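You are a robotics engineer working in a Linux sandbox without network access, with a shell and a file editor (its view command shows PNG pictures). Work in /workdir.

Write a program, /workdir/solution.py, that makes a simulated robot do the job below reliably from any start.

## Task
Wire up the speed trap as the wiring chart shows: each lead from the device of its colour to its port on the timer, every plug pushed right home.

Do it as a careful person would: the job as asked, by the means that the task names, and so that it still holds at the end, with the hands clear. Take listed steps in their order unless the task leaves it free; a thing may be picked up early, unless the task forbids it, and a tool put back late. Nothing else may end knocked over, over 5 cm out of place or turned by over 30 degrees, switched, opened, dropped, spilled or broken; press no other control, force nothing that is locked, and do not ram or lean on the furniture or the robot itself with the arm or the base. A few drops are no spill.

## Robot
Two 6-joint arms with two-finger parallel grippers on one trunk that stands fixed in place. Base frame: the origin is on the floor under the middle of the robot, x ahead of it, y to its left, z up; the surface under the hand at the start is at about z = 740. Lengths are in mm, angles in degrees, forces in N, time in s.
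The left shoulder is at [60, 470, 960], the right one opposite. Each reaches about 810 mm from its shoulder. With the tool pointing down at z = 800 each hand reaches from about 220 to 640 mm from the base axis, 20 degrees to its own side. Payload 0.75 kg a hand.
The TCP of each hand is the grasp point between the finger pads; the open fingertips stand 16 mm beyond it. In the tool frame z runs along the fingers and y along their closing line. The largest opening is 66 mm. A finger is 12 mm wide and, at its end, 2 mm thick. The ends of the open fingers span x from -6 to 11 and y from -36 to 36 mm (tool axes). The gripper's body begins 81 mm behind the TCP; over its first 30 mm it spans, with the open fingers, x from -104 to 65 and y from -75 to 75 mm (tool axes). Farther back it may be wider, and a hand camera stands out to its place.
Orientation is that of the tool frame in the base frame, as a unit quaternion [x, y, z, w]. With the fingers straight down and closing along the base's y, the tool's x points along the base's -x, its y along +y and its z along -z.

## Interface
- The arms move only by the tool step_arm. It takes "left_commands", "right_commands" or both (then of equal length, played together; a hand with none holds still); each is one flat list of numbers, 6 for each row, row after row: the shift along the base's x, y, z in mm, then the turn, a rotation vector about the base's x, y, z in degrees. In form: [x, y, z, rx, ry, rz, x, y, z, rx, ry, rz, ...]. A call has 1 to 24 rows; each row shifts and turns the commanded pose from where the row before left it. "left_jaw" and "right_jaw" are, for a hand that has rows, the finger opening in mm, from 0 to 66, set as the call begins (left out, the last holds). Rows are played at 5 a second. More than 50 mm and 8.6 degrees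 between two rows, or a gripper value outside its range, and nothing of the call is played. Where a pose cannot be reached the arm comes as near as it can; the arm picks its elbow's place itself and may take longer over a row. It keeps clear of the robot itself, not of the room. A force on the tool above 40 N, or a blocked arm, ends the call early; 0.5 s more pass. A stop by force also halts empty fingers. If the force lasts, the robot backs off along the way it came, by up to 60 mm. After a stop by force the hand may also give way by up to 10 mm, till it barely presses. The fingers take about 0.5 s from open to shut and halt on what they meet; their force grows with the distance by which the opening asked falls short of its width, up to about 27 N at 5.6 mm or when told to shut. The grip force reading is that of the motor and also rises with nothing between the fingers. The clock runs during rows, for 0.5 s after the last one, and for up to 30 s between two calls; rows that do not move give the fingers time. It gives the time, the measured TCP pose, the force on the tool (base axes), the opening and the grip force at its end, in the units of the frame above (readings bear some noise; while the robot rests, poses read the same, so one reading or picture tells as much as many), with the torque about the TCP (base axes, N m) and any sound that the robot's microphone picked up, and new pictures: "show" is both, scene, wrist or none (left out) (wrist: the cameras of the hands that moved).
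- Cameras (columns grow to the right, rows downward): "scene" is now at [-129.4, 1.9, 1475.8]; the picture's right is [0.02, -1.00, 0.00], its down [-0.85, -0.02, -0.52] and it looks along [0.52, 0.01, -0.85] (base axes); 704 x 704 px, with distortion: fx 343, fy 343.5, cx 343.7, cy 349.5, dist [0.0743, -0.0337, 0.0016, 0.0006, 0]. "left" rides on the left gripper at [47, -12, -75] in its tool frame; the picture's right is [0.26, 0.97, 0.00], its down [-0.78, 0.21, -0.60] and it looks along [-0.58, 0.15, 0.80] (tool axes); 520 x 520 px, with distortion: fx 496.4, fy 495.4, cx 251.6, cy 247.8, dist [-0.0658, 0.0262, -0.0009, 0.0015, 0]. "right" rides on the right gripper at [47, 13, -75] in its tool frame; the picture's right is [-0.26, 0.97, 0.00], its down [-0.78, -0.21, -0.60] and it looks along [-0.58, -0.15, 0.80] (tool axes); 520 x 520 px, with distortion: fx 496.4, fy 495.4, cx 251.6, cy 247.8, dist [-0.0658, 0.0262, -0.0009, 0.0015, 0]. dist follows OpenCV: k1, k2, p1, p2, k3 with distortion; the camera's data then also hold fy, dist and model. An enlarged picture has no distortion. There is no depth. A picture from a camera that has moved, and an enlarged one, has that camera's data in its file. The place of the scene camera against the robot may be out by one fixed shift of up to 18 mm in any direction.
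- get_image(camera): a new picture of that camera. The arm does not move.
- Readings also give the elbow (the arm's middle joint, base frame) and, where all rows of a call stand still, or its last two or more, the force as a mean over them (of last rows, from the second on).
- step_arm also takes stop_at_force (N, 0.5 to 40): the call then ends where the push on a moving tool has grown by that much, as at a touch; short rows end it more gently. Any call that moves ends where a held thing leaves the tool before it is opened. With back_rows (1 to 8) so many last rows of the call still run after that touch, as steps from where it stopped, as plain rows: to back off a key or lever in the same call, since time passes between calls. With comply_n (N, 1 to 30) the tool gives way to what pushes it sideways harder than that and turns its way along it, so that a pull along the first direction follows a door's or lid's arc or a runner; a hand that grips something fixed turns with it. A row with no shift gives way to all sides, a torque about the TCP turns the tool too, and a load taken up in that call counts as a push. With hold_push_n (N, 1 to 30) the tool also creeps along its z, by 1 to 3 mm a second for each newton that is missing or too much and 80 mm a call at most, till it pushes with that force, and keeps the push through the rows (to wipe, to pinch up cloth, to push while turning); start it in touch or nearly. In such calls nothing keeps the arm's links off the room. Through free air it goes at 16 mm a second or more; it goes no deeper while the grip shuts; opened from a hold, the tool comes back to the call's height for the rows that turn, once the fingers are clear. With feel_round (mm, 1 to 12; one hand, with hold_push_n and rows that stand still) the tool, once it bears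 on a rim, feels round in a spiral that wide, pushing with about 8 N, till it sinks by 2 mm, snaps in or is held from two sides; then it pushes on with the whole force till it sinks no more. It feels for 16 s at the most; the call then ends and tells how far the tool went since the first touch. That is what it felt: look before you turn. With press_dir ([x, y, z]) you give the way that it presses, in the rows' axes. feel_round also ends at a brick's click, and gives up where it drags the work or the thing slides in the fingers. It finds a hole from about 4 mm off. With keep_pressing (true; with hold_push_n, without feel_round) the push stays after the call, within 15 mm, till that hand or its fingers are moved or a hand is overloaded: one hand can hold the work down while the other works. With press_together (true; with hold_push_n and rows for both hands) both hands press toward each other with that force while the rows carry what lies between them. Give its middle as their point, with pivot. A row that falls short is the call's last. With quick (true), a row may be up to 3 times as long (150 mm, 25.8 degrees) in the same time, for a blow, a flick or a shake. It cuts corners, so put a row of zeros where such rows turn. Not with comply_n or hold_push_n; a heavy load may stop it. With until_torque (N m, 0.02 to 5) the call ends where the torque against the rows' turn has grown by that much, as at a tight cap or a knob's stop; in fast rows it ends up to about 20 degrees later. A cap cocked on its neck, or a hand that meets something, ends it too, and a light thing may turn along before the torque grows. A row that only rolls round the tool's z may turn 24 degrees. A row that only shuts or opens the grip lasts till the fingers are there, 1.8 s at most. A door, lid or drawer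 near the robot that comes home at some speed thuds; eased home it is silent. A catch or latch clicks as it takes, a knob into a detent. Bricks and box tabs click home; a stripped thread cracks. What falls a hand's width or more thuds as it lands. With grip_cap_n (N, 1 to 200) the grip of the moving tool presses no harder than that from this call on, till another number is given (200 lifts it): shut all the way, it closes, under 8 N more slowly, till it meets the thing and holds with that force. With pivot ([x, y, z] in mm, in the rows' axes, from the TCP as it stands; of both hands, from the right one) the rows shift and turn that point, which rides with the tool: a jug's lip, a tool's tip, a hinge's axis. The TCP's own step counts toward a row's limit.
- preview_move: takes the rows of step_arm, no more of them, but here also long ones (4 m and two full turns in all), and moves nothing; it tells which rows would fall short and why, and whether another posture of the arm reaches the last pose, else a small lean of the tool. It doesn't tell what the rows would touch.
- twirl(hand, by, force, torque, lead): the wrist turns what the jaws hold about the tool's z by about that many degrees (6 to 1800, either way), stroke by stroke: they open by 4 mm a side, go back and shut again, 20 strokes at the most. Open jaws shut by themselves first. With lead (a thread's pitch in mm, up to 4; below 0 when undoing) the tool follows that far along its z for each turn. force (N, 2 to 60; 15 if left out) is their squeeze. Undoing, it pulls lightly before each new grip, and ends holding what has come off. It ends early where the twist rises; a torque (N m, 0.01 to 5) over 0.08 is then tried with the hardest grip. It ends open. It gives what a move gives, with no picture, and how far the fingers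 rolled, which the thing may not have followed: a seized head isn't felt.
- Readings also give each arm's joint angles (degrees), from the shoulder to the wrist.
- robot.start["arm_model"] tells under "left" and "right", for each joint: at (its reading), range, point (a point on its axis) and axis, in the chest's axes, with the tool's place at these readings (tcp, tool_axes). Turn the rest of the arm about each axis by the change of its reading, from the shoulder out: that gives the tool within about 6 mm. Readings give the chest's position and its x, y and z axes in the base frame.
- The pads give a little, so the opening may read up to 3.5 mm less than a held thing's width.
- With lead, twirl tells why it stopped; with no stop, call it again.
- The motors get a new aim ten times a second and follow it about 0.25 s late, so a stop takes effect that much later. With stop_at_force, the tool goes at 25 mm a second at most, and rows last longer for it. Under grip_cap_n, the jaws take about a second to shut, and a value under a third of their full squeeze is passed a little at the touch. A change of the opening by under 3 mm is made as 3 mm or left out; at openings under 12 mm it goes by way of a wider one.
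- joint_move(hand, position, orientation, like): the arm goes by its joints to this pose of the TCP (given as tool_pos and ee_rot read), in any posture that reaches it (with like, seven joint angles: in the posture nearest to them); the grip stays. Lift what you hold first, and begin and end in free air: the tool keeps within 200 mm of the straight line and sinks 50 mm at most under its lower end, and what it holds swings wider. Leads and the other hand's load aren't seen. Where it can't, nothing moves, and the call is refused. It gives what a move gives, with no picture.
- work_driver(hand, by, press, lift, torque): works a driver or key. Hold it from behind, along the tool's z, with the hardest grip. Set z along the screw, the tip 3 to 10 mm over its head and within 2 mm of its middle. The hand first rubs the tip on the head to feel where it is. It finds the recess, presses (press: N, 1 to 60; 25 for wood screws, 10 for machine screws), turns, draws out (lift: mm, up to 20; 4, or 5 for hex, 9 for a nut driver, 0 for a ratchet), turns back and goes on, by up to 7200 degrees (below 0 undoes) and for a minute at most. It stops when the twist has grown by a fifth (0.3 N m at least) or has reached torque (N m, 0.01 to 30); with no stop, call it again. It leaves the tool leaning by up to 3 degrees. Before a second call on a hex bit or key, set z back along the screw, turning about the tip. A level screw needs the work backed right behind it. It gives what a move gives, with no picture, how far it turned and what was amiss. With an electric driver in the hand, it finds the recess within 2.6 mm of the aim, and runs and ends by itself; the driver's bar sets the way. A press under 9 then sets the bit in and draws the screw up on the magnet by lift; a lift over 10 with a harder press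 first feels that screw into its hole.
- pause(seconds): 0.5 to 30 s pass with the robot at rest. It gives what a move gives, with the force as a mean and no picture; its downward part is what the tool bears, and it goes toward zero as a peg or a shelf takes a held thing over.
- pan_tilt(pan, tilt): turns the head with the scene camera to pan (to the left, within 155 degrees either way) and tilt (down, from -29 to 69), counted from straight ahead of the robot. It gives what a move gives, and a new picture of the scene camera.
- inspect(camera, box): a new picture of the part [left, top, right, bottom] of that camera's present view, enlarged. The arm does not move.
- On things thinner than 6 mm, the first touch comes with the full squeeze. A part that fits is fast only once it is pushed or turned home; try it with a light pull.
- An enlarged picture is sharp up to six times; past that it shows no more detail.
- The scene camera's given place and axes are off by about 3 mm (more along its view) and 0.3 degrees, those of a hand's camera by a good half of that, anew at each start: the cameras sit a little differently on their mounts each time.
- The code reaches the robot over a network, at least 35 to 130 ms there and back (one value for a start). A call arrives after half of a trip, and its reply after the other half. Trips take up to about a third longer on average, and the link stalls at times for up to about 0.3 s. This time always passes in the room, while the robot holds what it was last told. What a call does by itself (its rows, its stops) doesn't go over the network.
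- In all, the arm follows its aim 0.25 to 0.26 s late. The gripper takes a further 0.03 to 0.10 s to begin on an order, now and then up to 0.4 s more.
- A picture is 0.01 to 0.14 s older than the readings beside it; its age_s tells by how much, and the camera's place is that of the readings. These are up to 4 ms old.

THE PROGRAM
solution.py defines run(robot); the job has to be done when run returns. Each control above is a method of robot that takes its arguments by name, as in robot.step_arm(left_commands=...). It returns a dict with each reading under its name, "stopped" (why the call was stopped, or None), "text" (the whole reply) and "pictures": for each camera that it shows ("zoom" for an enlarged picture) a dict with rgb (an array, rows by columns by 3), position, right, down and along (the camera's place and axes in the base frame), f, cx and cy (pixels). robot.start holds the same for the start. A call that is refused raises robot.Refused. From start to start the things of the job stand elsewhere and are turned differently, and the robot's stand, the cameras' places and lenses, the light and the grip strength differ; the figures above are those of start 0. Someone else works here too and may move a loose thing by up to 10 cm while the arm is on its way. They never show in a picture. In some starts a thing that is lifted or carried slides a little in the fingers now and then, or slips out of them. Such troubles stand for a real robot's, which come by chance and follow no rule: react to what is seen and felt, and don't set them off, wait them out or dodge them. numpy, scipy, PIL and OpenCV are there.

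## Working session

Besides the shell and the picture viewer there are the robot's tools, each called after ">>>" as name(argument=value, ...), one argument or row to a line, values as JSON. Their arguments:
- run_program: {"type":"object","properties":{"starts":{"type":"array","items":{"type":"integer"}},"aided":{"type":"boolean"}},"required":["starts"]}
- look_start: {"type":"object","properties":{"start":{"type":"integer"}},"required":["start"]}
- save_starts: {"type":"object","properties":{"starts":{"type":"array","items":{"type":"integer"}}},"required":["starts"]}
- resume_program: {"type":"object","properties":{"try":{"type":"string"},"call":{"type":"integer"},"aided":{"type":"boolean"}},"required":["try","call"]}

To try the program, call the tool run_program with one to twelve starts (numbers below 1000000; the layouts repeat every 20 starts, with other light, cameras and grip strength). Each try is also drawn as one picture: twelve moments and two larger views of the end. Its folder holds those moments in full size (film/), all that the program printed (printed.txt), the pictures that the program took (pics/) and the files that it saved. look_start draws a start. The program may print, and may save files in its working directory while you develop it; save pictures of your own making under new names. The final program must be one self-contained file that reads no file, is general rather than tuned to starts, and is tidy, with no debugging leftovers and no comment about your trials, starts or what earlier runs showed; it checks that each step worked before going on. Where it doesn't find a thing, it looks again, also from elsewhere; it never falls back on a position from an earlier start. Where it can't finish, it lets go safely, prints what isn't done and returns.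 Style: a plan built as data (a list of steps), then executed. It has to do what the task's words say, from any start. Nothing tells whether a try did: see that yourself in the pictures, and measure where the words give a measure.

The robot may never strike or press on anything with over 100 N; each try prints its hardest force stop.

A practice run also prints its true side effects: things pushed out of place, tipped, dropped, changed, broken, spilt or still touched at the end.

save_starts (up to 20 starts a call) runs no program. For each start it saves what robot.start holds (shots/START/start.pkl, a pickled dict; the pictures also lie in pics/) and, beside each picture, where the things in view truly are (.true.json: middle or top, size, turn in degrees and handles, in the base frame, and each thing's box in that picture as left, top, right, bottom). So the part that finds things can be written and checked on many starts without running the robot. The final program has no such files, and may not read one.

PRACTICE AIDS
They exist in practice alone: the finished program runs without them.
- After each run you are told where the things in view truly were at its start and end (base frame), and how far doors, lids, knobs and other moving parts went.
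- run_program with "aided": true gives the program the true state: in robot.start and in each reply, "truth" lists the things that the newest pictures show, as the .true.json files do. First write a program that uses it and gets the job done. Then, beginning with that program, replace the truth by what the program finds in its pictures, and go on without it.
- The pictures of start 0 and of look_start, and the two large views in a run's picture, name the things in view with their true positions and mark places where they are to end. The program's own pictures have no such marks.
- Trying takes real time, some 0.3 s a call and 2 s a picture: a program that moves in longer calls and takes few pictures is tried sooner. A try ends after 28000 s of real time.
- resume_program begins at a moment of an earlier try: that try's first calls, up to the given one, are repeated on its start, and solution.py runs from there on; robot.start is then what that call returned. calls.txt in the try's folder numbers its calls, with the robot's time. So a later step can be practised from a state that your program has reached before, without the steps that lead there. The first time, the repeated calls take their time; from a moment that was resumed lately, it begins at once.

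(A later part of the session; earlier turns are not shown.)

```bash
cd /workdir; cat src/d_locate.py src/e_plug.py src/f_arm.py
```

```text
# ---------------------------------------------------------------- where a hand camera truly is

def fine_detail(grey, scale):
    grey = blurred(grey, 0.3 * scale)
    return grey - blurred(grey, 3.0 * scale)


def locate_label(view, port, reach):
    """Where the view shows the lettering above a port, and how well it matches."""
    scale = LABEL_SCALE
    frame = port.frame.shifted(LABEL_RISE * UP)
    image, shown, points = face_patch(view, frame, LABEL_HALF[0] + reach, LABEL_HALF[1] + reach, scale)
    pattern = fine_detail(port.label, scale)
    score = cv2.matchTemplate(fine_detail(image.mean(-1), scale), pattern, cv2.TM_CCOEFF_NORMED)
    dv, du = pattern.shape[0] // 2, pattern.shape[1] // 2
    whole = ndimage.minimum_filter(shown, pattern.shape)[dv:-dv, du:-du]
    (column, row), quality = peak(np.where(whole, score, -1))
    return points[dv, du] - (column * frame.R[:, 1] + row * frame.R[:, 2]) / scale, quality


@dataclass
class Sighting:
    """A known point of the devices, the pixel at which a view shows it, and that pixel's error."""
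    point: np.ndarray
    pixel: np.ndarray
    spread: float


def landmarks(view, panel, covariance):
    """Labels and ports, each looked for as far round its place as the camera's pose is in doubt."""
    sightings = []
    for port in panel.ports.values():
        sight = port.frame.p - view.pose.p
        facing, scale = unit(sight) @ panel.inward, view.pixels_per_mm(port.frame.p)
        if facing < 0.17 or view.pose.local(port.frame.p)[2] < 40:
            continue
        sway = np.cross(unit(sight), np.r_[np.eye(3), np.radians(np.cross(np.eye(3), sight))])
        reach = min(2.0 + 2.5 * math.sqrt(np.trace(sway.T @ covariance @ sway)) / facing, 48.0)
        if not view.shows(view.pixels(port.frame.p), -(reach + 20) * scale):
            continue
        spread = 0.25 + 0.12 * scale
        spot, quality = locate_label(view, port, reach)
        if quality > 0.62:
            sightings.append(Sighting(port.frame.p + LABEL_RISE * UP, view.pixels(spot), spread))
        if reach < 10:
            spot, quality = locate_port(view, port.frame, port.kind, reach)
            if quality > 0.3:
                sightings.append(Sighting(port.frame.p, view.pixels(spot), spread))
    return sightings


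def fit_camera(view, sightings, guess, covariance):
    """The change of the guessed pose that explains the sightings, its covariance, and how many it explains."""
    root = np.linalg.cholesky(covariance)

    def misses(x, group):
        camera = guess.nudged(root @ x)
        return np.ravel([(view.pixels(s.point, camera) - s.pixel) / s.spread for s in group])

    def solve(group):
        return least_squares(lambda x: np.r_[misses(x, group), x], np.zeros(6), method="lm")

    group = list(sightings)
    while True:
        result = solve(group)
        if not group or np.abs(result.fun).max() < 3.5:
            return root @ result.x, root @ np.linalg.solve(result.jac.T @ result.jac, root.T), len(group)
        group = min((group[:i] + group[i + 1:] for i in range(len(group))), key=lambda rest: solve(rest).cost)


def locate_camera(view, panel, covariance):
    """Moves the view to where the devices show its camera to be. Returns as fit_camera does."""
    guess, known = view.pose, covariance
    for _ in range(3):
        change, known, count = fit_camera(view, landmarks(view, panel, known), guess, covariance)
        view.pose = guess.nudged(change)
    return change, known, count


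# ---------------------------------------------------------------- the plugs

def rounded_part(*profile):
    angles = np.linspace(0, 2 * np.pi, 32, endpoint=False)
    return np.array([(x, radius * math.cos(a), radius * math.sin(a)) for x, radius in profile for a in angles])


def boxy_part(corner, *profile):
    angles = np.radians([a + quarter for quarter in (0, 90, 180, 270) for a in (1, 30, 60, 89)])
    cos, sin = np.cos(angles), np.sin(angles)
    return np.array([(x, np.sign(c) * (width - corner) + corner * c, np.sign(s) * (height - corner) + corner * s)
                     for x, width, height in profile for c, s in zip(cos, sin)])


# A plug is its relief, its body and its pin. Its x runs along the pin from the body's front.
RELIEF = rounded_part((-38, 2.8), (-28, 4.05))
ROUND_BODY = rounded_part((-28, 5.0), (-27.7, 5.7), (-27, 6.0), (0, 6.0))
SHAPES = {
    "jack": (RELIEF, ROUND_BODY, rounded_part((0, 1.68), (12, 1.68), (13.8, 0.95))),
    "barrel": (RELIEF, ROUND_BODY, rounded_part((0, 2.7), (7.6, 2.7), (9.5, 1.45))),
    "flat": (RELIEF, boxy_part(1.4, (-28, 7.9, 4.7), (-26.6, 9, 5.8), (-1.4, 9, 5.8), (0, 7.9, 4.7)),
             boxy_part(0.05, (0, 6, 2.3), (6.9, 6, 2.3), (9.05, 5.3, 0.8))),
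}
PIN = {kind: parts[2][:, 0].max() for kind, parts in SHAPES.items()}
THICKNESS = {kind: 2 * parts[1][:, 1].max() for kind, parts in SHAPES.items()}
AXIS_HEIGHT = 6.0


class Hull:
    """The outline of a convex part in a view."""

    def __init__(self, view, points):
        pixels = view.pixels(points)
        order = cv2.convexHull(pixels.astype(np.float32), returnPoints=False)[:, 0]
        self.points, self.pixels = points[order], pixels[order]
        sides = np.roll(self.pixels, -1, 0) - self.pixels
        self.lengths = np.linalg.norm(sides, axis=1)
        self.normals = sides[:, ::-1] * [1, -1] / np.maximum(self.lengths, 1e-9)[:, None]

    def clearance(self, pixels):
        return (pixels @ self.normals.T - (self.pixels * self.normals).sum(1)).max(1)

    def samples(self, spacing):
        ends = np.cumsum(self.lengths)
        along = np.arange(spacing / 2, ends[-1], spacing)
        side = np.searchsorted(ends, along)
        share = ((ends[side] - along) / self.lengths[side])[:, None]
        return share * self.points[side] + (1 - share) * np.roll(self.points, -1, 0)[side], self.normals[side]


class Edges:
    """The edges that a view shows near the outline of a plug, measured across that outline in mm."""

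    def __init__(self, view, colour, pose, reach, covers, wall=None):
        scale = view.pixels_per_mm(pose.p)
        hulls = [Hull(view, pose.place(part)) for part in SHAPES[KIND[colour]]]
        hiding = [Hull(view, cover) for cover in covers]
        found = []
        for part, hull in enumerate(hulls):
            points, normals = hull.samples((1.0, 1.0, 0.5)[part] * scale)
            pixels = view.pixels(points)
            free = view.shows(pixels, reach * scale)
            if wall is not None:
                free &= wall.local(points)[:, 0] < (-0.5 if part == 2 else 3.0)
            for other in hulls[:part] + hulls[part + 1:] + hiding:
                free &= other.clearance(pixels) > (1.0 if other in hiding else 0.4) * scale
            found.append((points[free], normals[free], np.full(free.sum(), part)))
        self.points, self.normals, self.parts = (np.concatenate(column) for column in zip(*found))
        pixels = view.pixels(self.points)
        local = pose.local(self.points)
        moved = [view.pixels((pose @ Pose(step[:3], turn(step[3:]))).place(local)) for step in 0.1 * np.eye(6)]
        self.gains = np.stack([((other - pixels) * self.normals).sum(1) for other in moved], 1) / (0.1 * scale)
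        self.blur = max(0.16, 0.45 / scale)
        self.step = self.blur / 2
        self.offsets = self.step * np.arange(-math.ceil(reach / self.step) - 5, math.ceil(reach / self.step) + 6)
        self.strength = np.zeros((len(pixels), len(self.offsets)))
        if len(pixels):
            self.measure(view, colour, pixels, scale)

    def measure(self, view, colour, pixels, scale):
        across = pixels[:, None] + self.normals[:, None] * self.offsets[:, None] * scale
        along = (self.normals[:, ::-1] * [1, -1])[:, None] * 0.25 * scale
        rgb = ndimage.gaussian_filter1d(sum(sampled(view.rgb, across + k * along) for k in (-1, 0, 1)) / 3, 1.2, axis=1)
        rise = np.linalg.norm(np.gradient(rgb, axis=1), axis=-1) / (rgb.mean(-1) + 40)
        crest = rise == ndimage.maximum_filter1d(rise, 3, axis=1)
        self.strength = crest * rise ** 2 / (rise ** 2 + 0.02 ** 2)
        before, after = np.roll(rise, 1, 1), np.roll(rise, -1, 1)
        self.places = self.offsets + crest * self.step * 0.5 * (after - before) / (2 * rise - before - after + 1e-9)
        own = colour_mask(rgb, colour)
        inside, outside = np.roll(own, 4, 1), np.roll(own, -4, 1)
        likely = np.where(inside, np.where(outside & (colour != "white"), 0.5, 1.0), 0.25)
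        self.strength *= np.where((self.parts < 2)[:, None], likely, 1.0)

    def scores(self, changes, spread):
        table = ndimage.gaussian_filter1d(self.strength, spread / self.step, axis=1, mode="constant")
        table = np.minimum(table * 2.5 * spread / self.step, 1.0)
        index = np.rint((changes @ self.gains.T - self.offsets[0]) / self.step).astype(int)
        return table[np.arange(len(table)), np.clip(index, 0, len(self.offsets) - 1)].sum(1)

    def matches(self, change, spread):
        """For each point of the outline, the offset of the edge that goes with it, and its support."""
        if not len(self.points):
            return np.zeros(0), np.zeros(0)
        weights = self.strength * np.exp(-0.5 * ((self.places - (self.gains @ change)[:, None]) / spread) ** 2)
        return (weights * self.places).sum(1) / (weights.sum(1) + 1e-9), weights.max(1)


@dataclass
class Plug:
    """A plug as seen: its pose, and for each view how well it shows relief, body and pin."""
    colour: str
    pose: Pose
    support: np.ndarray

    @property
    def clearness(self):
        return float(self.support.mean(0) @ [0.2, 0.5, 0.3])

    @property
    def body_clearness(self):
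        return float(self.support.mean(0) @ [0.3, 0.7, 0.0])


DRAWS = np.random.default_rng(0).normal(size=(2000, 6))
SWEEPS = np.kron(np.linspace(-3, 3, 31)[:, None], np.eye(6))


def likeliest_change(sets, doubt, done):
    change = np.zeros(6)
    for trials in (DRAWS, 0.4 * DRAWS[:500], SWEEPS, 0.2 * DRAWS[:500], SWEEPS):
        changes = change + doubt * np.r_[trials, np.zeros((1, 6))]
        merit = sum(edges.scores(changes, 0.6) for edges in sets) - 0.5 * (((changes + done) / doubt) ** 2).sum(1)
        change = changes[np.argmax(merit)]
    return change


def fit_plug(views, colour, guess, doubt, covers=(), wall=None):
    """The plug near a guessed pose, which is in doubt by so much along and about its own axes."""
    doubt = np.asarray(doubt, float)
    pose, done = guess, np.zeros(6)
    widest = min(2.2 * (doubt[:3].max() + 0.25 * doubt[4:].max()) + 1, 9)
    for reach in (widest, 4.0, 2.0, 1.0):
        sets = [Edges(view, colour, pose, reach, covers, wall) for view in views]
        change = likeliest_change(sets, doubt, done) if reach > 2 else np.zeros(6)
        for width in (3, 2, 2, 1.4, 1.4, 1, 1)[0 if reach > 1 else 3:]:
            normal, pull = np.diag(doubt ** -2), -done / doubt ** 2
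            for edges in sets:
                offsets, support = edges.matches(change, width * edges.blur)
                weighted = edges.gains.T * (support / (support + 0.3) / (3 * edges.blur) ** 2)
                normal, pull = normal + weighted @ edges.gains, pull + weighted @ offsets
            change = np.linalg.solve(normal, pull)
        pose, done = pose @ Pose(change[:3], turn(change[3:])), done + change
    matched = [(edges.matches(change, 1.5 * edges.blur)[1], edges.parts) for edges in sets]
    support = [[found[parts == k].sum() / max((parts == k).sum(), 6) for k in range(3)] for found, parts in matched]
    return Plug(colour, pose, np.array(support))


def find_plug(views, colour, guesses, doubt, covers=(), wall=None):
    """The clearest of the fits from several guesses."""
    fits = (fit_plug(views, colour, guess, doubt, covers, wall) for guess in guesses)
    return max(fits, key=lambda plug: plug.clearness)


# ---------------------------------------------------------------- the arms

class Kinematics:
    """The joint chain of one arm, from the robot's own model of it."""

    def __init__(self, model, chest):
        self.joints = [i for i, axis in enumerate(model["axis"]) if np.any(axis)]
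        self.home = np.array(model["at"])[self.joints]
        self.limits = np.array(model["range"])[self.joints]
        self.points = chest.place(np.array(model["point"])[self.joints])
        self.axes = unit(np.array(model["axis"])[self.joints]) @ chest.R.T
        self.tool = chest @ Pose(np.array(model["tcp"]), squared_up(np.array(model["tool_axes"]).T))

    def forward(self, angles):
        """The tool's pose, and how it shifts and turns per degree of each joint."""
        frame = Pose(np.zeros(3), np.eye(3))
        axes, points = [], []
        for axis, point, twist in zip(self.axes, self.points, turn(self.axes * (angles - self.home)[:, None])):
            axes.append(frame.R @ axis)
            points.append(frame.place(point))
            frame = frame @ Pose(point - twist @ point, twist)
        tool = frame @ self.tool
        return tool, np.vstack([np.radians(np.cross(axes, tool.p - np.array(points))).T, np.transpose(axes)])

    def inverse(self, pose, angles):
        """The joint angles for a pose, and whether they reach it."""
        angles = np.array(angles, float)
        for _ in range(25):
            tool, jacobian = self.forward(angles)
            error = tool.change_to(pose)
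            if np.abs(error).max() < 0.002:
                return angles, bool(np.all((angles > self.limits[:, 0]) & (angles < self.limits[:, 1])))
            step = np.linalg.solve(jacobian.T @ jacobian + 1e-4 * np.eye(6), jacobian.T @ error)
            angles += step * min(1.0, 20 / np.abs(step).max())
        return angles, False


def tool_axes(yaw, tilt, roll=0.0):
    """Fingers down and leaning forward by tilt, rolled about the forward line, turned by yaw."""
    return turn([0, 0, yaw]) @ turn([roll, 0, 0]) @ turn([0, -tilt, 0]) @ np.diag([-1.0, 1.0, -1.0])


FINGER = np.array([(9.2, 0, 15.4), (9.2, 1.6, 15.4), (-0.9, 0, 15.4), (-0.9, 1.6, 15.4),
                   (-18.5, 4.3, -40), (-8, 30, -40), (18.7, 31, -40), (18.7, 0, -40)])
FINGERTIP = np.array([4.1, 0.0, 15.4])
WIDE = 66.0


def finger_hulls(tool, width):
    """The corners of the two wedge-shaped fingers."""
    return [tool.place((FINGER + [0, width / 2, 0]) * [1, side, 1]) for side in (-1, 1)]


def finger_shift(view, tool, width):
    """By how much the dark fingers appear shifted in their own camera's view, and how clearly."""
    points, normals = (np.concatenate(part) for part in
                       zip(*(Hull(view, corners).samples(4) for corners in finger_hulls(tool, width))))
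    near = (tool.local(points)[:, 2] > -12) & view.shows(view.pixels(points), 12)
    points, normals = points[near], normals[near]
    grey = np.log(blurred(view.rgb.max(-1), 1.0) + 15)
    shift, cube = np.zeros(3), np.mgrid[-4:5, -4:5, -4:5].reshape(3, -1).T
    for step, span in ((1.4, 4), (0.45, 2), (0.15, 1.5)):
        pixels = view.pixels(points + (shift + step * cube)[:, None])
        scores = np.clip(sampled(grey, pixels + span * normals) - sampled(grey, pixels - span * normals), -0.3, 0.8).mean(1)
        shift = shift + step * cube[np.argmax(scores)]
    return shift, scores.max()


class Calibration:
    """What an arm's readings are off by: joint angles, the arm's place, and its camera's seat."""

    PRIOR = np.array([1.2, 0.8, 0.8, 2.8, 2.0, 2.5] + [12.0] * 3 + [0.5] * 3 + [0.2] * 3)
    UNEXPLAINED = np.array([0.5] * 3 + [0.15] * 3)

    def __init__(self, chain, mount):
        self.chain, self.mount = chain, mount
        self.mean, self.covariance = np.zeros(len(self.PRIOR)), np.diag(self.PRIOR ** 2)

    def tool(self, angles):
        return self.chain.forward(angles + self.mean[:6])[0].shifted(self.mean[6:9])

    def angles(self, tool, near):
        angles, reached = self.chain.inverse(tool.shifted(-self.mean[6:9]), near + self.mean[:6])
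        return angles - self.mean[:6], reached

    @property
    def seat(self):
        return self.mount @ Pose(self.mean[9:12], turn(self.mean[12:]))

    def learn(self, view, angles, panel):
        tool, jacobian = self.chain.forward(angles + self.mean[:6])
        camera = tool @ self.seat
        jacobian[:3] += np.radians(np.cross(jacobian[3:].T, camera.p - tool.p)).T
        effects = np.hstack([jacobian, np.eye(6, 3), np.kron(np.eye(2), camera.R)])
        before = effects @ self.covariance @ effects.T + np.diag(self.UNEXPLAINED ** 2)
        change, after, count = locate_camera(view, panel, before)
        if count >= 2:
            gain = np.linalg.solve(before, effects @ self.covariance).T
            self.mean = self.mean + gain @ change
            self.covariance = self.covariance - gain @ (before - after) @ gain.T
        return count


# A sliding joint trails its aim by about so many degrees, and gives so much to the arm's weight.
JOINT_DRAG = np.array([0.12, 0.73, 0.3, 0.1, 0.15, 0.1])
JOINT_GIVE = np.array([0.0, 0.3, 0.4, 0.0, 0.0, 0.0])
JOINT_STIFFNESS = np.array([76.0, 265.0, 260.0, 30.0, 115.0, 11.0])  # N m per radian
STILL = np.zeros(6)


class Arm:
    """One arm: its readings, its commanded pose and its true pose."""

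    def __init__(self, robot, side):
        self.robot, self.side = robot, side
        self.sign = 1 if side == "left" else -1
        start = robot.start
        chest = Pose(np.array(start["chest position"]), squared_up(np.array(start["chest axes"]).T))
        self.chain = Kinematics(start["arm_model"][side], chest)
        self.take(start)
        self.aim = self.read
        self.bias = -JOINT_GIVE * self.chain.forward(self.angles)[1][2]
        self.lens = View(start["pictures"][side])
        shift, clearness = finger_shift(self.lens, self.read, self.width)
        self.fit = Calibration(self.chain, self.read.inverse() @ self.lens.pose.shifted(-shift * (clearness > 0.3)))
        self.resting = Pose(np.array([300, self.sign * 470, 930.0]), tool_axes(0, 15))
        self.resting_angles = self.angles_for(self.resting)

    def take(self, reply):
        self.read = Pose(np.array(reply[f"{self.side}_tool_pos"], float),
                         Rotation.from_quat(reply[f"{self.side}_ee_rot"]).as_matrix())
        rounded = np.array(reply[f"{self.side}_joint angles"])[self.chain.joints]
        tool, jacobian = self.chain.forward(rounded)
        self.angles = rounded + np.linalg.solve(jacobian.T @ jacobian + np.eye(6), jacobian.T @ tool.change_to(self.read))
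        self.force = np.array(reply[f"{self.side}_ft_force"], float)
        self.width = reply[f"{self.side}_gripper_width"]

    @property
    def pose(self):
        return self.fit.tool(self.angles)

    def view(self, picture):
        view = View(picture)
        view.pose = self.pose @ self.fit.seat
        return view

    def look(self):
        return self.view(self.robot.get_image(camera=self.side)["pictures"][self.side])

    def zoom(self, point, half_width):
        camera = self.pose @ self.fit.seat
        half = max(half_width * self.lens.focal[0] / camera.local(point)[2], self.lens.size[0] / 12)
        middle = np.clip(self.lens.pixels(point, camera), half, self.lens.size - half)
        box = [int(value) for value in np.r_[middle - half, middle + half]]
        reply = self.robot.inspect(camera=self.side, box=box)
        return self.view(reply["pictures"]["zoom"])

    def sag(self, angles):
        return self.bias + JOINT_GIVE * self.chain.forward(angles)[1][2]

    def rows_to(self, angles, speed):
        """Rows that bring the aim to these angles. Shifts count in tenths of a mm, as the robot takes them."""
        start = self.aim
        change = start.change_to(self.chain.forward(angles + self.sag(angles))[0])
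        count = max(1, math.ceil(np.linalg.norm(change[:3]) / speed), math.ceil(np.linalg.norm(change[3:]) / 7))
        rows = []
        for share in np.arange(1, count + 1) / count:
            row = self.aim.change_to(start.nudged(share * change))
            rows.append(np.r_[row[:3].round(1), row[3:].round(2)])
            self.aim = self.aim.nudged(rows[-1])
        return rows

    def play(self, rows, jaw=None, **options):
        if jaw is not None:
            options[f"{self.side}_jaw"] = float(jaw)
        for first in range(0, len(rows), 24):
            flat = [float(value) for row in rows[first:first + 24] for value in row]
            reply = self.robot.step_arm(**{f"{self.side}_commands": flat}, **options)
            self.take(reply)
            if "commanded pose is now the measured" in reply["text"]:
                self.aim = self.read
                break
        return reply

    def learn_sag(self, before, led, trust):
        """Each joint that has slid shows how far from its aim it rests."""
        moved, lag = self.angles - before, led - self.angles
        slack = JOINT_DRAG + 0.1
        self.bias += trust * np.where(np.abs(moved) > 0.08, lag - np.sign(moved) * JOINT_DRAG,
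                                      lag - np.clip(lag, -slack, slack))

    def angles_for(self, pose, near=None):
        angles, reached = self.fit.angles(pose, self.angles if near is None else near)
        if not reached:
            raise Setback(f"the {self.side} hand cannot reach there")
        return angles

    def ease(self, *poses):
        """By how much the joints keep clear of their limits, a stretched elbow and a straight wrist."""
        angles, margins = self.resting_angles, []
        for pose in poses:
            angles, reached = self.fit.angles(pose, angles)
            if not reached:
                return -90.0
            margins += [angles[2] - 40, angles[4] - 15, np.abs(self.chain.limits - angles[:, None]).min() - 4]
        return min(margins)

    def park(self):
        if np.linalg.norm(self.pose.p - self.resting.p) > 30:
            self.go(self.resting, jaw=WIDE, rest=0, trust=0.0)

    def go(self, *poses, speed=40.0, jaw=None, rest=1, trust=0.8, **options):
        """Moves through true poses, each joint's aim leading it by its drag, and rests there."""
        goals = [self.angles]
        for pose in poses:
            goals.append(self.angles_for(pose, goals[-1]))
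        rows = []
        for before, goal in zip(goals, goals[1:]):
            led = goal + JOINT_DRAG * np.clip((goal - before) / 0.1, -1, 1)
            rows += self.rows_to(led, speed)
        reply = self.play(rows + [STILL] * rest, jaw, **options)
        if not reply["stopped"]:
            self.learn_sag(before, led, trust)
        return reply

    def relax(self, jaw=None):
        self.play(self.rows_to(self.angles, 40.0) + [STILL], jaw)

    def press(self, pose, force, trim=STILL):
        """Aims so far beyond a pose that the soft joints bear this force there, and no other."""
        goal = self.angles_for(pose)
        levers = np.degrees(self.chain.forward(goal)[1]) / 1000
        onward = np.linalg.solve(levers, np.r_[force, 0, 0, 0])
        led = goal + trim + np.degrees(levers[:3].T @ force / JOINT_STIFFNESS)
        led += JOINT_DRAG * np.clip(10 * onward / np.abs(onward).max(), -1, 1)
        return self.play(self.rows_to(led, 3.0) + [STILL])
```

```bash
cd /workdir; cat src/g_table.py src/h_hand.py
```

```text
# ---------------------------------------------------------------- what lies on the table

BODY_MIDDLE = 14.0
MERIT = 0.42


def middle_of(pose):
    return pose.place([-BODY_MIDDLE, 0, 0])


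def slid(pose, distance):
    return pose.shifted(distance * pose.R[:, 0])


def plug_kernels(kind, yaw):
    """Weights round a lying plug's middle: for the colour of its body and cord, and for its dark pin."""
    down, right = np.mgrid[-32:33, -32:33]
    cos, sin = math.cos(math.radians(yaw)), math.sin(math.radians(yaw))
    u, v = -down * cos - right * sin, np.abs(down * sin - right * cos)
    half, pin = THICKNESS[kind] / 2, HOLE[kind][0]

    def box(u0, u1, v0, v1):
        inside = ((u >= u0) & (u <= u1) & (v >= v0) & (v <= v1)).astype(np.float32)
        return inside / inside.sum()

    body = box(-13, 13, 0, half - 1) - 0.6 * box(-13, 13, half + 2.5, half + 5.5)
    body += 0.3 * box(-28, -17, 0, 2) - 0.3 * box(19, 27, 0, half) - 0.2 * box(-27, -20, 6, 9)
    return body, box(17, 23, 0, pin - 1) - box(19, 28, pin + 2, pin + 5)


def opened(image, size, operation=cv2.MORPH_OPEN):
    return cv2.morphologyEx(image, operation, cv2.getStructuringElement(cv2.MORPH_ELLIPSE, (size, size)))


def table_layers(rgb, shown):
    """Masks of each lead's colour and of dark things. White is what stands out brighter than the table."""
    layers = {colour: colour_mask(rgb, colour) & shown for colour in HUES}
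    bare = shown & colour_mask(rgb, "white")
    grey = blurred(rgb.mean(-1), 0.7) + 1
    nearest = ndimage.distance_transform_edt(~bare, return_distances=False, return_indices=True)
    filled = grey[tuple(nearest)]
    ground = blurred(opened(opened(filled, 17), 61, cv2.MORPH_CLOSE), 4)
    bright = np.clip((filled / ground - 1.02) / 0.06, 0, 1)
    ridge = np.clip((grey / opened(grey, 7) - 1.1) / 0.06, 0, 1) * (grey > 0.9 * ground)
    layers["white"] = bare * np.maximum(bright, ridge)
    layers["dark"] = shown & (grey < 0.66 * ground)
    return layers


class TableMap:
    """The table from above at one pixel a mm, as some views show it."""

    def __init__(self, views, panel, near, far, covers=()):
        """near and far are opposite corners of the part that is mapped, in the panel's frame."""
        self.views, self.panel, self.covers = views, panel, covers
        self.corner = np.array([min(far[0], -4), far[1], AXIS_HEIGHT])
        height, width = (max(int(value), 1) for value in self.corner[:2] - near)
        self.points = grid(panel.frame.place(self.corner), -panel.left, -panel.inward, width, height)
        self.layers = {name: np.zeros((height, width), np.float32) for name in (*KIND, "dark")}
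        best = np.zeros((height, width))
        for view in views:
            pixels = view.pixels(self.points)
            inset = np.minimum(pixels, view.size - 1 - pixels).min(-1)
            for corners in covers:
                inset *= Hull(view, corners).clearance(pixels.reshape(-1, 2)).reshape(inset.shape) > 6
            for name, layer in table_layers(sampled(view.rgb, pixels), inset > 1).items():
                self.layers[name][inset > best] = layer[inset > best]
            best = np.maximum(best, inset)
        self.shown = best > 1
        self.clutter = np.max([self.layers[colour] for colour in KIND], 0) > 0.75

    def index(self, points):
        return (self.corner[:2] - self.panel.frame.local(points)[..., :2])[..., ::-1]

    def under(self, layer, pose, along, across):
        """A layer's values in a box of a pose's own x and y, at one pixel a mm."""
        x, y = np.meshgrid(np.arange(along[0], along[1] + 0.5), np.arange(across[0], across[1] + 0.5), indexing="ij")
        return sampled(np.asarray(layer, np.float32), self.index(pose.place(np.stack([x, y, 0 * x], -1))))

    def candidates(self, colour):
        yaws, scores = np.arange(0, 360, 10), []
        for yaw in yaws:
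            body, pin = plug_kernels(KIND[colour], yaw)
            scores.append(cv2.filter2D(self.layers[colour], -1, body, borderType=cv2.BORDER_CONSTANT))
            if colour == "white":
                scores[-1] *= 0.7
                scores[-1] += 0.6 * cv2.filter2D(self.layers["dark"], -1, pin, borderType=cv2.BORDER_CONSTANT)
        scores = np.array(scores)
        for score, column, row in peaks(blurred(scores.max(0), 0.6), 0.65, 13)[:5]:
            yield score, self.points[row, column], self.panel.yaw + yaws[np.argmax(scores[:, row, column])]

    def plugs(self, colour):
        """The plugs of this colour that lie on the table, the clearest first."""
        fits, found = [], []
        for score, spot, yaw in self.candidates(colour):
            view = min(self.views, key=lambda view: np.abs(view.pixels(spot) / view.size - 0.5).max())
            guesses = [slid(level_pose(spot, yaw + swing), BODY_MIDDLE - 2.5) for swing in (-5, 5, 175, 185)]
            plug = find_plug([view], colour, guesses, (2.5, 1.5, 0.7, 1, 1, 4), self.covers)
            fits.append((score * plug.clearness, plug))
        for merit, plug in sorted(fits, key=lambda fit: -fit[0]):
            if merit > MERIT and all(np.linalg.norm(middle_of(plug.pose) - middle_of(other.pose)) > 10 for other in found):
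                found.append(plug)
        return found


@dataclass
class Grip:
    """Where the fingers come down: how far behind a plug's front, and how far from its two sides."""
    back: float
    gaps: tuple
    cost: float


FIRM_GRIPS = {18: 0.0, 15.5: 1.0, 20.5: 1.0, 13: 3.0, 23: 3.0}
LOOSE_GRIPS = {**FIRM_GRIPS, 10: 4.0, 7: 5.0, 4: 7.0, 34: 6.0}
GAPS = {6.5: 0.0, 5: 0.7, 3.8: 2.0, 2.8: 4.0}
BLOCKED = 16.0


def best_grip(table, plug, backs):
    """The grip for which the fewest other things lie on the plug or in the fingers' way."""
    half, wide = THICKNESS[KIND[plug.colour]] / 2, 25
    box = (-45, 10), (-wide, wide)
    x, y = np.meshgrid(np.arange(-45, 11), np.arange(-wide, wide + 1), indexing="ij")
    others = np.max([table.layers[colour] for colour in KIND if colour != plug.colour], 0)
    own = table.under(table.layers[plug.colour], plug.pose, *box) * (np.abs(y) > half + 3)
    clutter = blurred((np.maximum(table.under(others, plug.pose, *box), own) > 0.75).astype(np.float32), 1.0)
    grips = []
    for back, awkward in backs.items():
        beside = clutter * (np.abs(x + back + 1) < 7)
        sides = [min((price + beside[(side * y > half) & (side * y < half + gap + 2.5)].sum(), gap)
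                     for gap, price in GAPS.items()) for side in (1, -1)]
        cost = awkward + sides[0][0] + sides[1][0] + 0.5 * beside[np.abs(y) <= half].sum()
        grips.append(Grip(back, (sides[0][1], sides[1][1]), float(cost)))
    return min(grips, key=lambda grip: grip.cost)


def plug_gap(views, port, covers=()):
    """How far the plug in a port stands out from its home, or None if no plug is seen there."""
    guesses = [slid(port.frame, -gap) for gap in (0, 3, 6)]
    plug = find_plug(views, port.colour, guesses, (1.5, 0.5, 0.5, 1, 2, 2), covers, port.frame)
    return -port.frame.local(plug.pose.p)[0] if plug.body_clearness > 0.35 else None


# ---------------------------------------------------------------- one plug into one port

HAND_BODY = np.array([(x, y, -81.0) for x in np.linspace(-104, 65, 9) for y in (-75, 0, 75)])
CARRY_HEIGHT = 65.0
HOME_GAP = 1.2
SHOULDER_GRIP = 35.0


def usual_hold(tilt, back=18.0):
    """A lying plug in the tool's frame, when the fingertips stand on the table so far behind its front."""
    axes = tool_axes(0, tilt)
    height = -(FINGER @ axes[2]).min() - AXIS_HEIGHT
    return Pose(np.array([-back - axes[0] @ FINGERTIP, 0, height]), axes).inverse()


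def backed_off(tool, distance, behind=0.0):
    return tool @ Pose(np.array([behind, 0, -distance]), np.eye(3))


def hand_is_clear(panel, tool):
    """Whether the gripper's body stays above the devices, and the fingers in front of them."""
    x, y, z = panel.frame.local(tool.place(HAND_BODY)).T
    roof = np.where(x > 62, 133, np.where(y < panel.span[0] + 62, 113, 87))
    fingers = panel.frame.local(np.vstack(finger_hulls(tool, 24)))
    return bool(np.all((x < -2) | (z > roof)) and fingers[:, 0].max() < -1 and z.min() > 25)


def check_hold(arm, kind):
    if abs(arm.width - (THICKNESS[kind] - 1.2)) > 2.0:
        raise Setback(f"the {arm.side} hand does not hold the plug")


class Insertion:
    """Guides a held plug into a port, by the holding hand's camera and by that of the watching hand."""

    def __init__(self, panel, port, arm, watcher, hold, roll):
        self.panel, self.port, self.arm, self.watcher, self.hold, self.roll = panel, port, arm, watcher, hold, roll
        self.pin, self.trim = PIN[port.kind], np.zeros(6)
        self.anchors = {arm: np.zeros(3), watcher: np.zeros(3)}

    @property
    def plug(self):
        return self.arm.pose @ self.hold

    @property
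    def tip(self):
        """The pin's tip in the port's frame."""
        return self.port.frame.local(self.plug.place([self.pin, 0, 0]))

    def tool_at(self, depth):
        """The tool's pose with the plug in line and its tip so deep in the port."""
        plug = self.port.frame @ Pose(np.array([depth - self.pin, 0, 0]), turn([self.roll, 0, 0]))
        return plug @ self.hold.inverse()

    def watch(self, place):
        self.watcher.go(place, jaw=WIDE, rest=3)
        self.watcher.fit.learn(self.watcher.look(), self.watcher.angles, self.panel)

    def anchored(self, arm, view, reach):
        """Shifts the view so that it shows the port's hole exactly where that is taken to be."""
        view.pose = view.pose.shifted(self.anchors[arm])
        if reach:
            spot, quality = locate_port(view, self.port.frame, self.port.kind, reach)
            if quality > 0.3:
                sight = unit(spot - view.pose.p)
                shift = self.port.frame.p - spot
                shift -= sight * (shift @ sight)
                self.anchors[arm] += shift
                view.pose = view.pose.shifted(shift)
        return view

    def measure(self, reach=0.0):
        """Sees how the plug sits in the fingers; looks further round if it is not where it was."""
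        views = [self.anchored(self.arm, self.arm.look(), reach),
                 self.anchored(self.watcher, self.watcher.zoom(self.plug.place([-4, 0, 0]), 42), reach)]
        tool = self.arm.pose.shifted(self.anchors[self.arm])
        covers = finger_hulls(tool, self.arm.width + 1.2)
        scene = views, self.port.colour
        plug = fit_plug(*scene, self.plug, (2, 1, 1, 1.5, 2.5, 2), covers, self.port.frame)
        if plug.body_clearness < 0.55:
            pivot = Pose(np.array([-18.0, 0, 0]), np.eye(3))
            guesses = [self.plug @ pivot @ Pose(np.array([slide, 0, drop]), turn([0, pitch, 0])) @ pivot.inverse()
                       for slide in (-6, 0, 6) for drop in (-2, 2) for pitch in (-16, 0, 16)]
            plug = find_plug(*scene, guesses + [plug.pose], (2.5, 1.2, 1.5, 1.5, 5, 2), covers, self.port.frame)
        if plug.body_clearness < 0.3:
            raise Setback("the plug is not seen in the fingers")
        self.hold = self.arm.pose.inverse() @ plug.pose

    def approach(self, *depths):
        for depth in depths:
            self.arm.go(self.tool_at(depth), speed=1.0 if depth > -12 else 3.0, trust=0.45 if depth < 0 else 0.0)
            check_hold(self.arm, self.port.kind)

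    def push(self, force):
        arm = self.arm
        arm.press(self.tool_at(self.tip[0] + 0.5), force * self.panel.inward, self.trim)
        self.trim = self.trim + 0.5 * (arm.angles_for(self.tool_at(self.tip[0])) - arm.angles)

    def line_up(self):
        """Brings the tip close before the port, until two looks agree on how the plug sits."""
        for depth, reach in ((-18, 7), (-11, 3), (-11, 3), (-11, 3)):
            self.approach(depth - 3, depth)
            before = self.plug
            self.measure(reach)
            if self.arm.ease(self.tool_at(self.pin)) < -12 or not hand_is_clear(self.panel, self.tool_at(self.pin - 3)):
                raise Setback("the plug sits askew in the fingers")
            if depth > -15 and np.linalg.norm(before.change_to(self.plug)[:3]) < 1.5:
                return

    def enter(self):
        """Feeds the pin into the hole. Tells whether it went in."""
        for _ in range(3):
            self.approach(-7, -4, -1.5)
            if np.linalg.norm(self.tip[1:]) < 0.8:
                break
        self.approach(3)
        self.trim = np.zeros(6)
        for force in (3, 6, 8):
            self.push(force)
        self.measure()
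        return self.tip[0] > 2.0 and np.linalg.norm(self.tip[1:]) < 1.6

    def insert(self):
        for _ in range(4):
            self.line_up()
            if self.enter():
                return
            self.arm.relax()
        raise Setback("the pin does not go into the port")

    def drive_home(self):
        """Pushes ever harder until the plug is seen to be home, or has slid as far as the fingers allow."""
        for force in (11, 14, 17, 19, 21, 24, 27):
            self.push(force)
            if force > 17 and self.tip[0] > self.pin - 0.6:
                self.measure()
                if self.tip[0] > self.pin - 0.3 or not hand_is_clear(self.panel, self.tool_at(self.pin + 1)):
                    return

    def let_go(self):
        self.arm.relax()
        self.arm.relax(jaw=THICKNESS[self.port.kind] + 13)
        self.arm.go(backed_off(self.arm.pose, 50), speed=15, trust=0.0)

    def gap(self):
        view = self.anchored(self.watcher, self.watcher.zoom(slid(self.port.frame, -14).p, 42), 0)
        return plug_gap([view], self.port)

    def push_again(self, tilt, gap):
        """Takes a plug that stands out of its port behind its body, and pushes on its shoulder."""
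        self.hold, self.trim = usual_hold(tilt, SHOULDER_GRIP).shifted([0, 0, -1.5]), np.zeros(6)
        tool = self.tool_at(self.pin - gap)
        self.arm.go(backed_off(tool, 45), backed_off(tool, 20), speed=20, jaw=22)
        self.arm.go(backed_off(tool, 8), speed=5)
        self.arm.go(tool, speed=3)
        self.arm.play([STILL] * 4, jaw=0)
        for force in (6, 12, 17, 22, 27):
            self.push(force)
        self.let_go()
```

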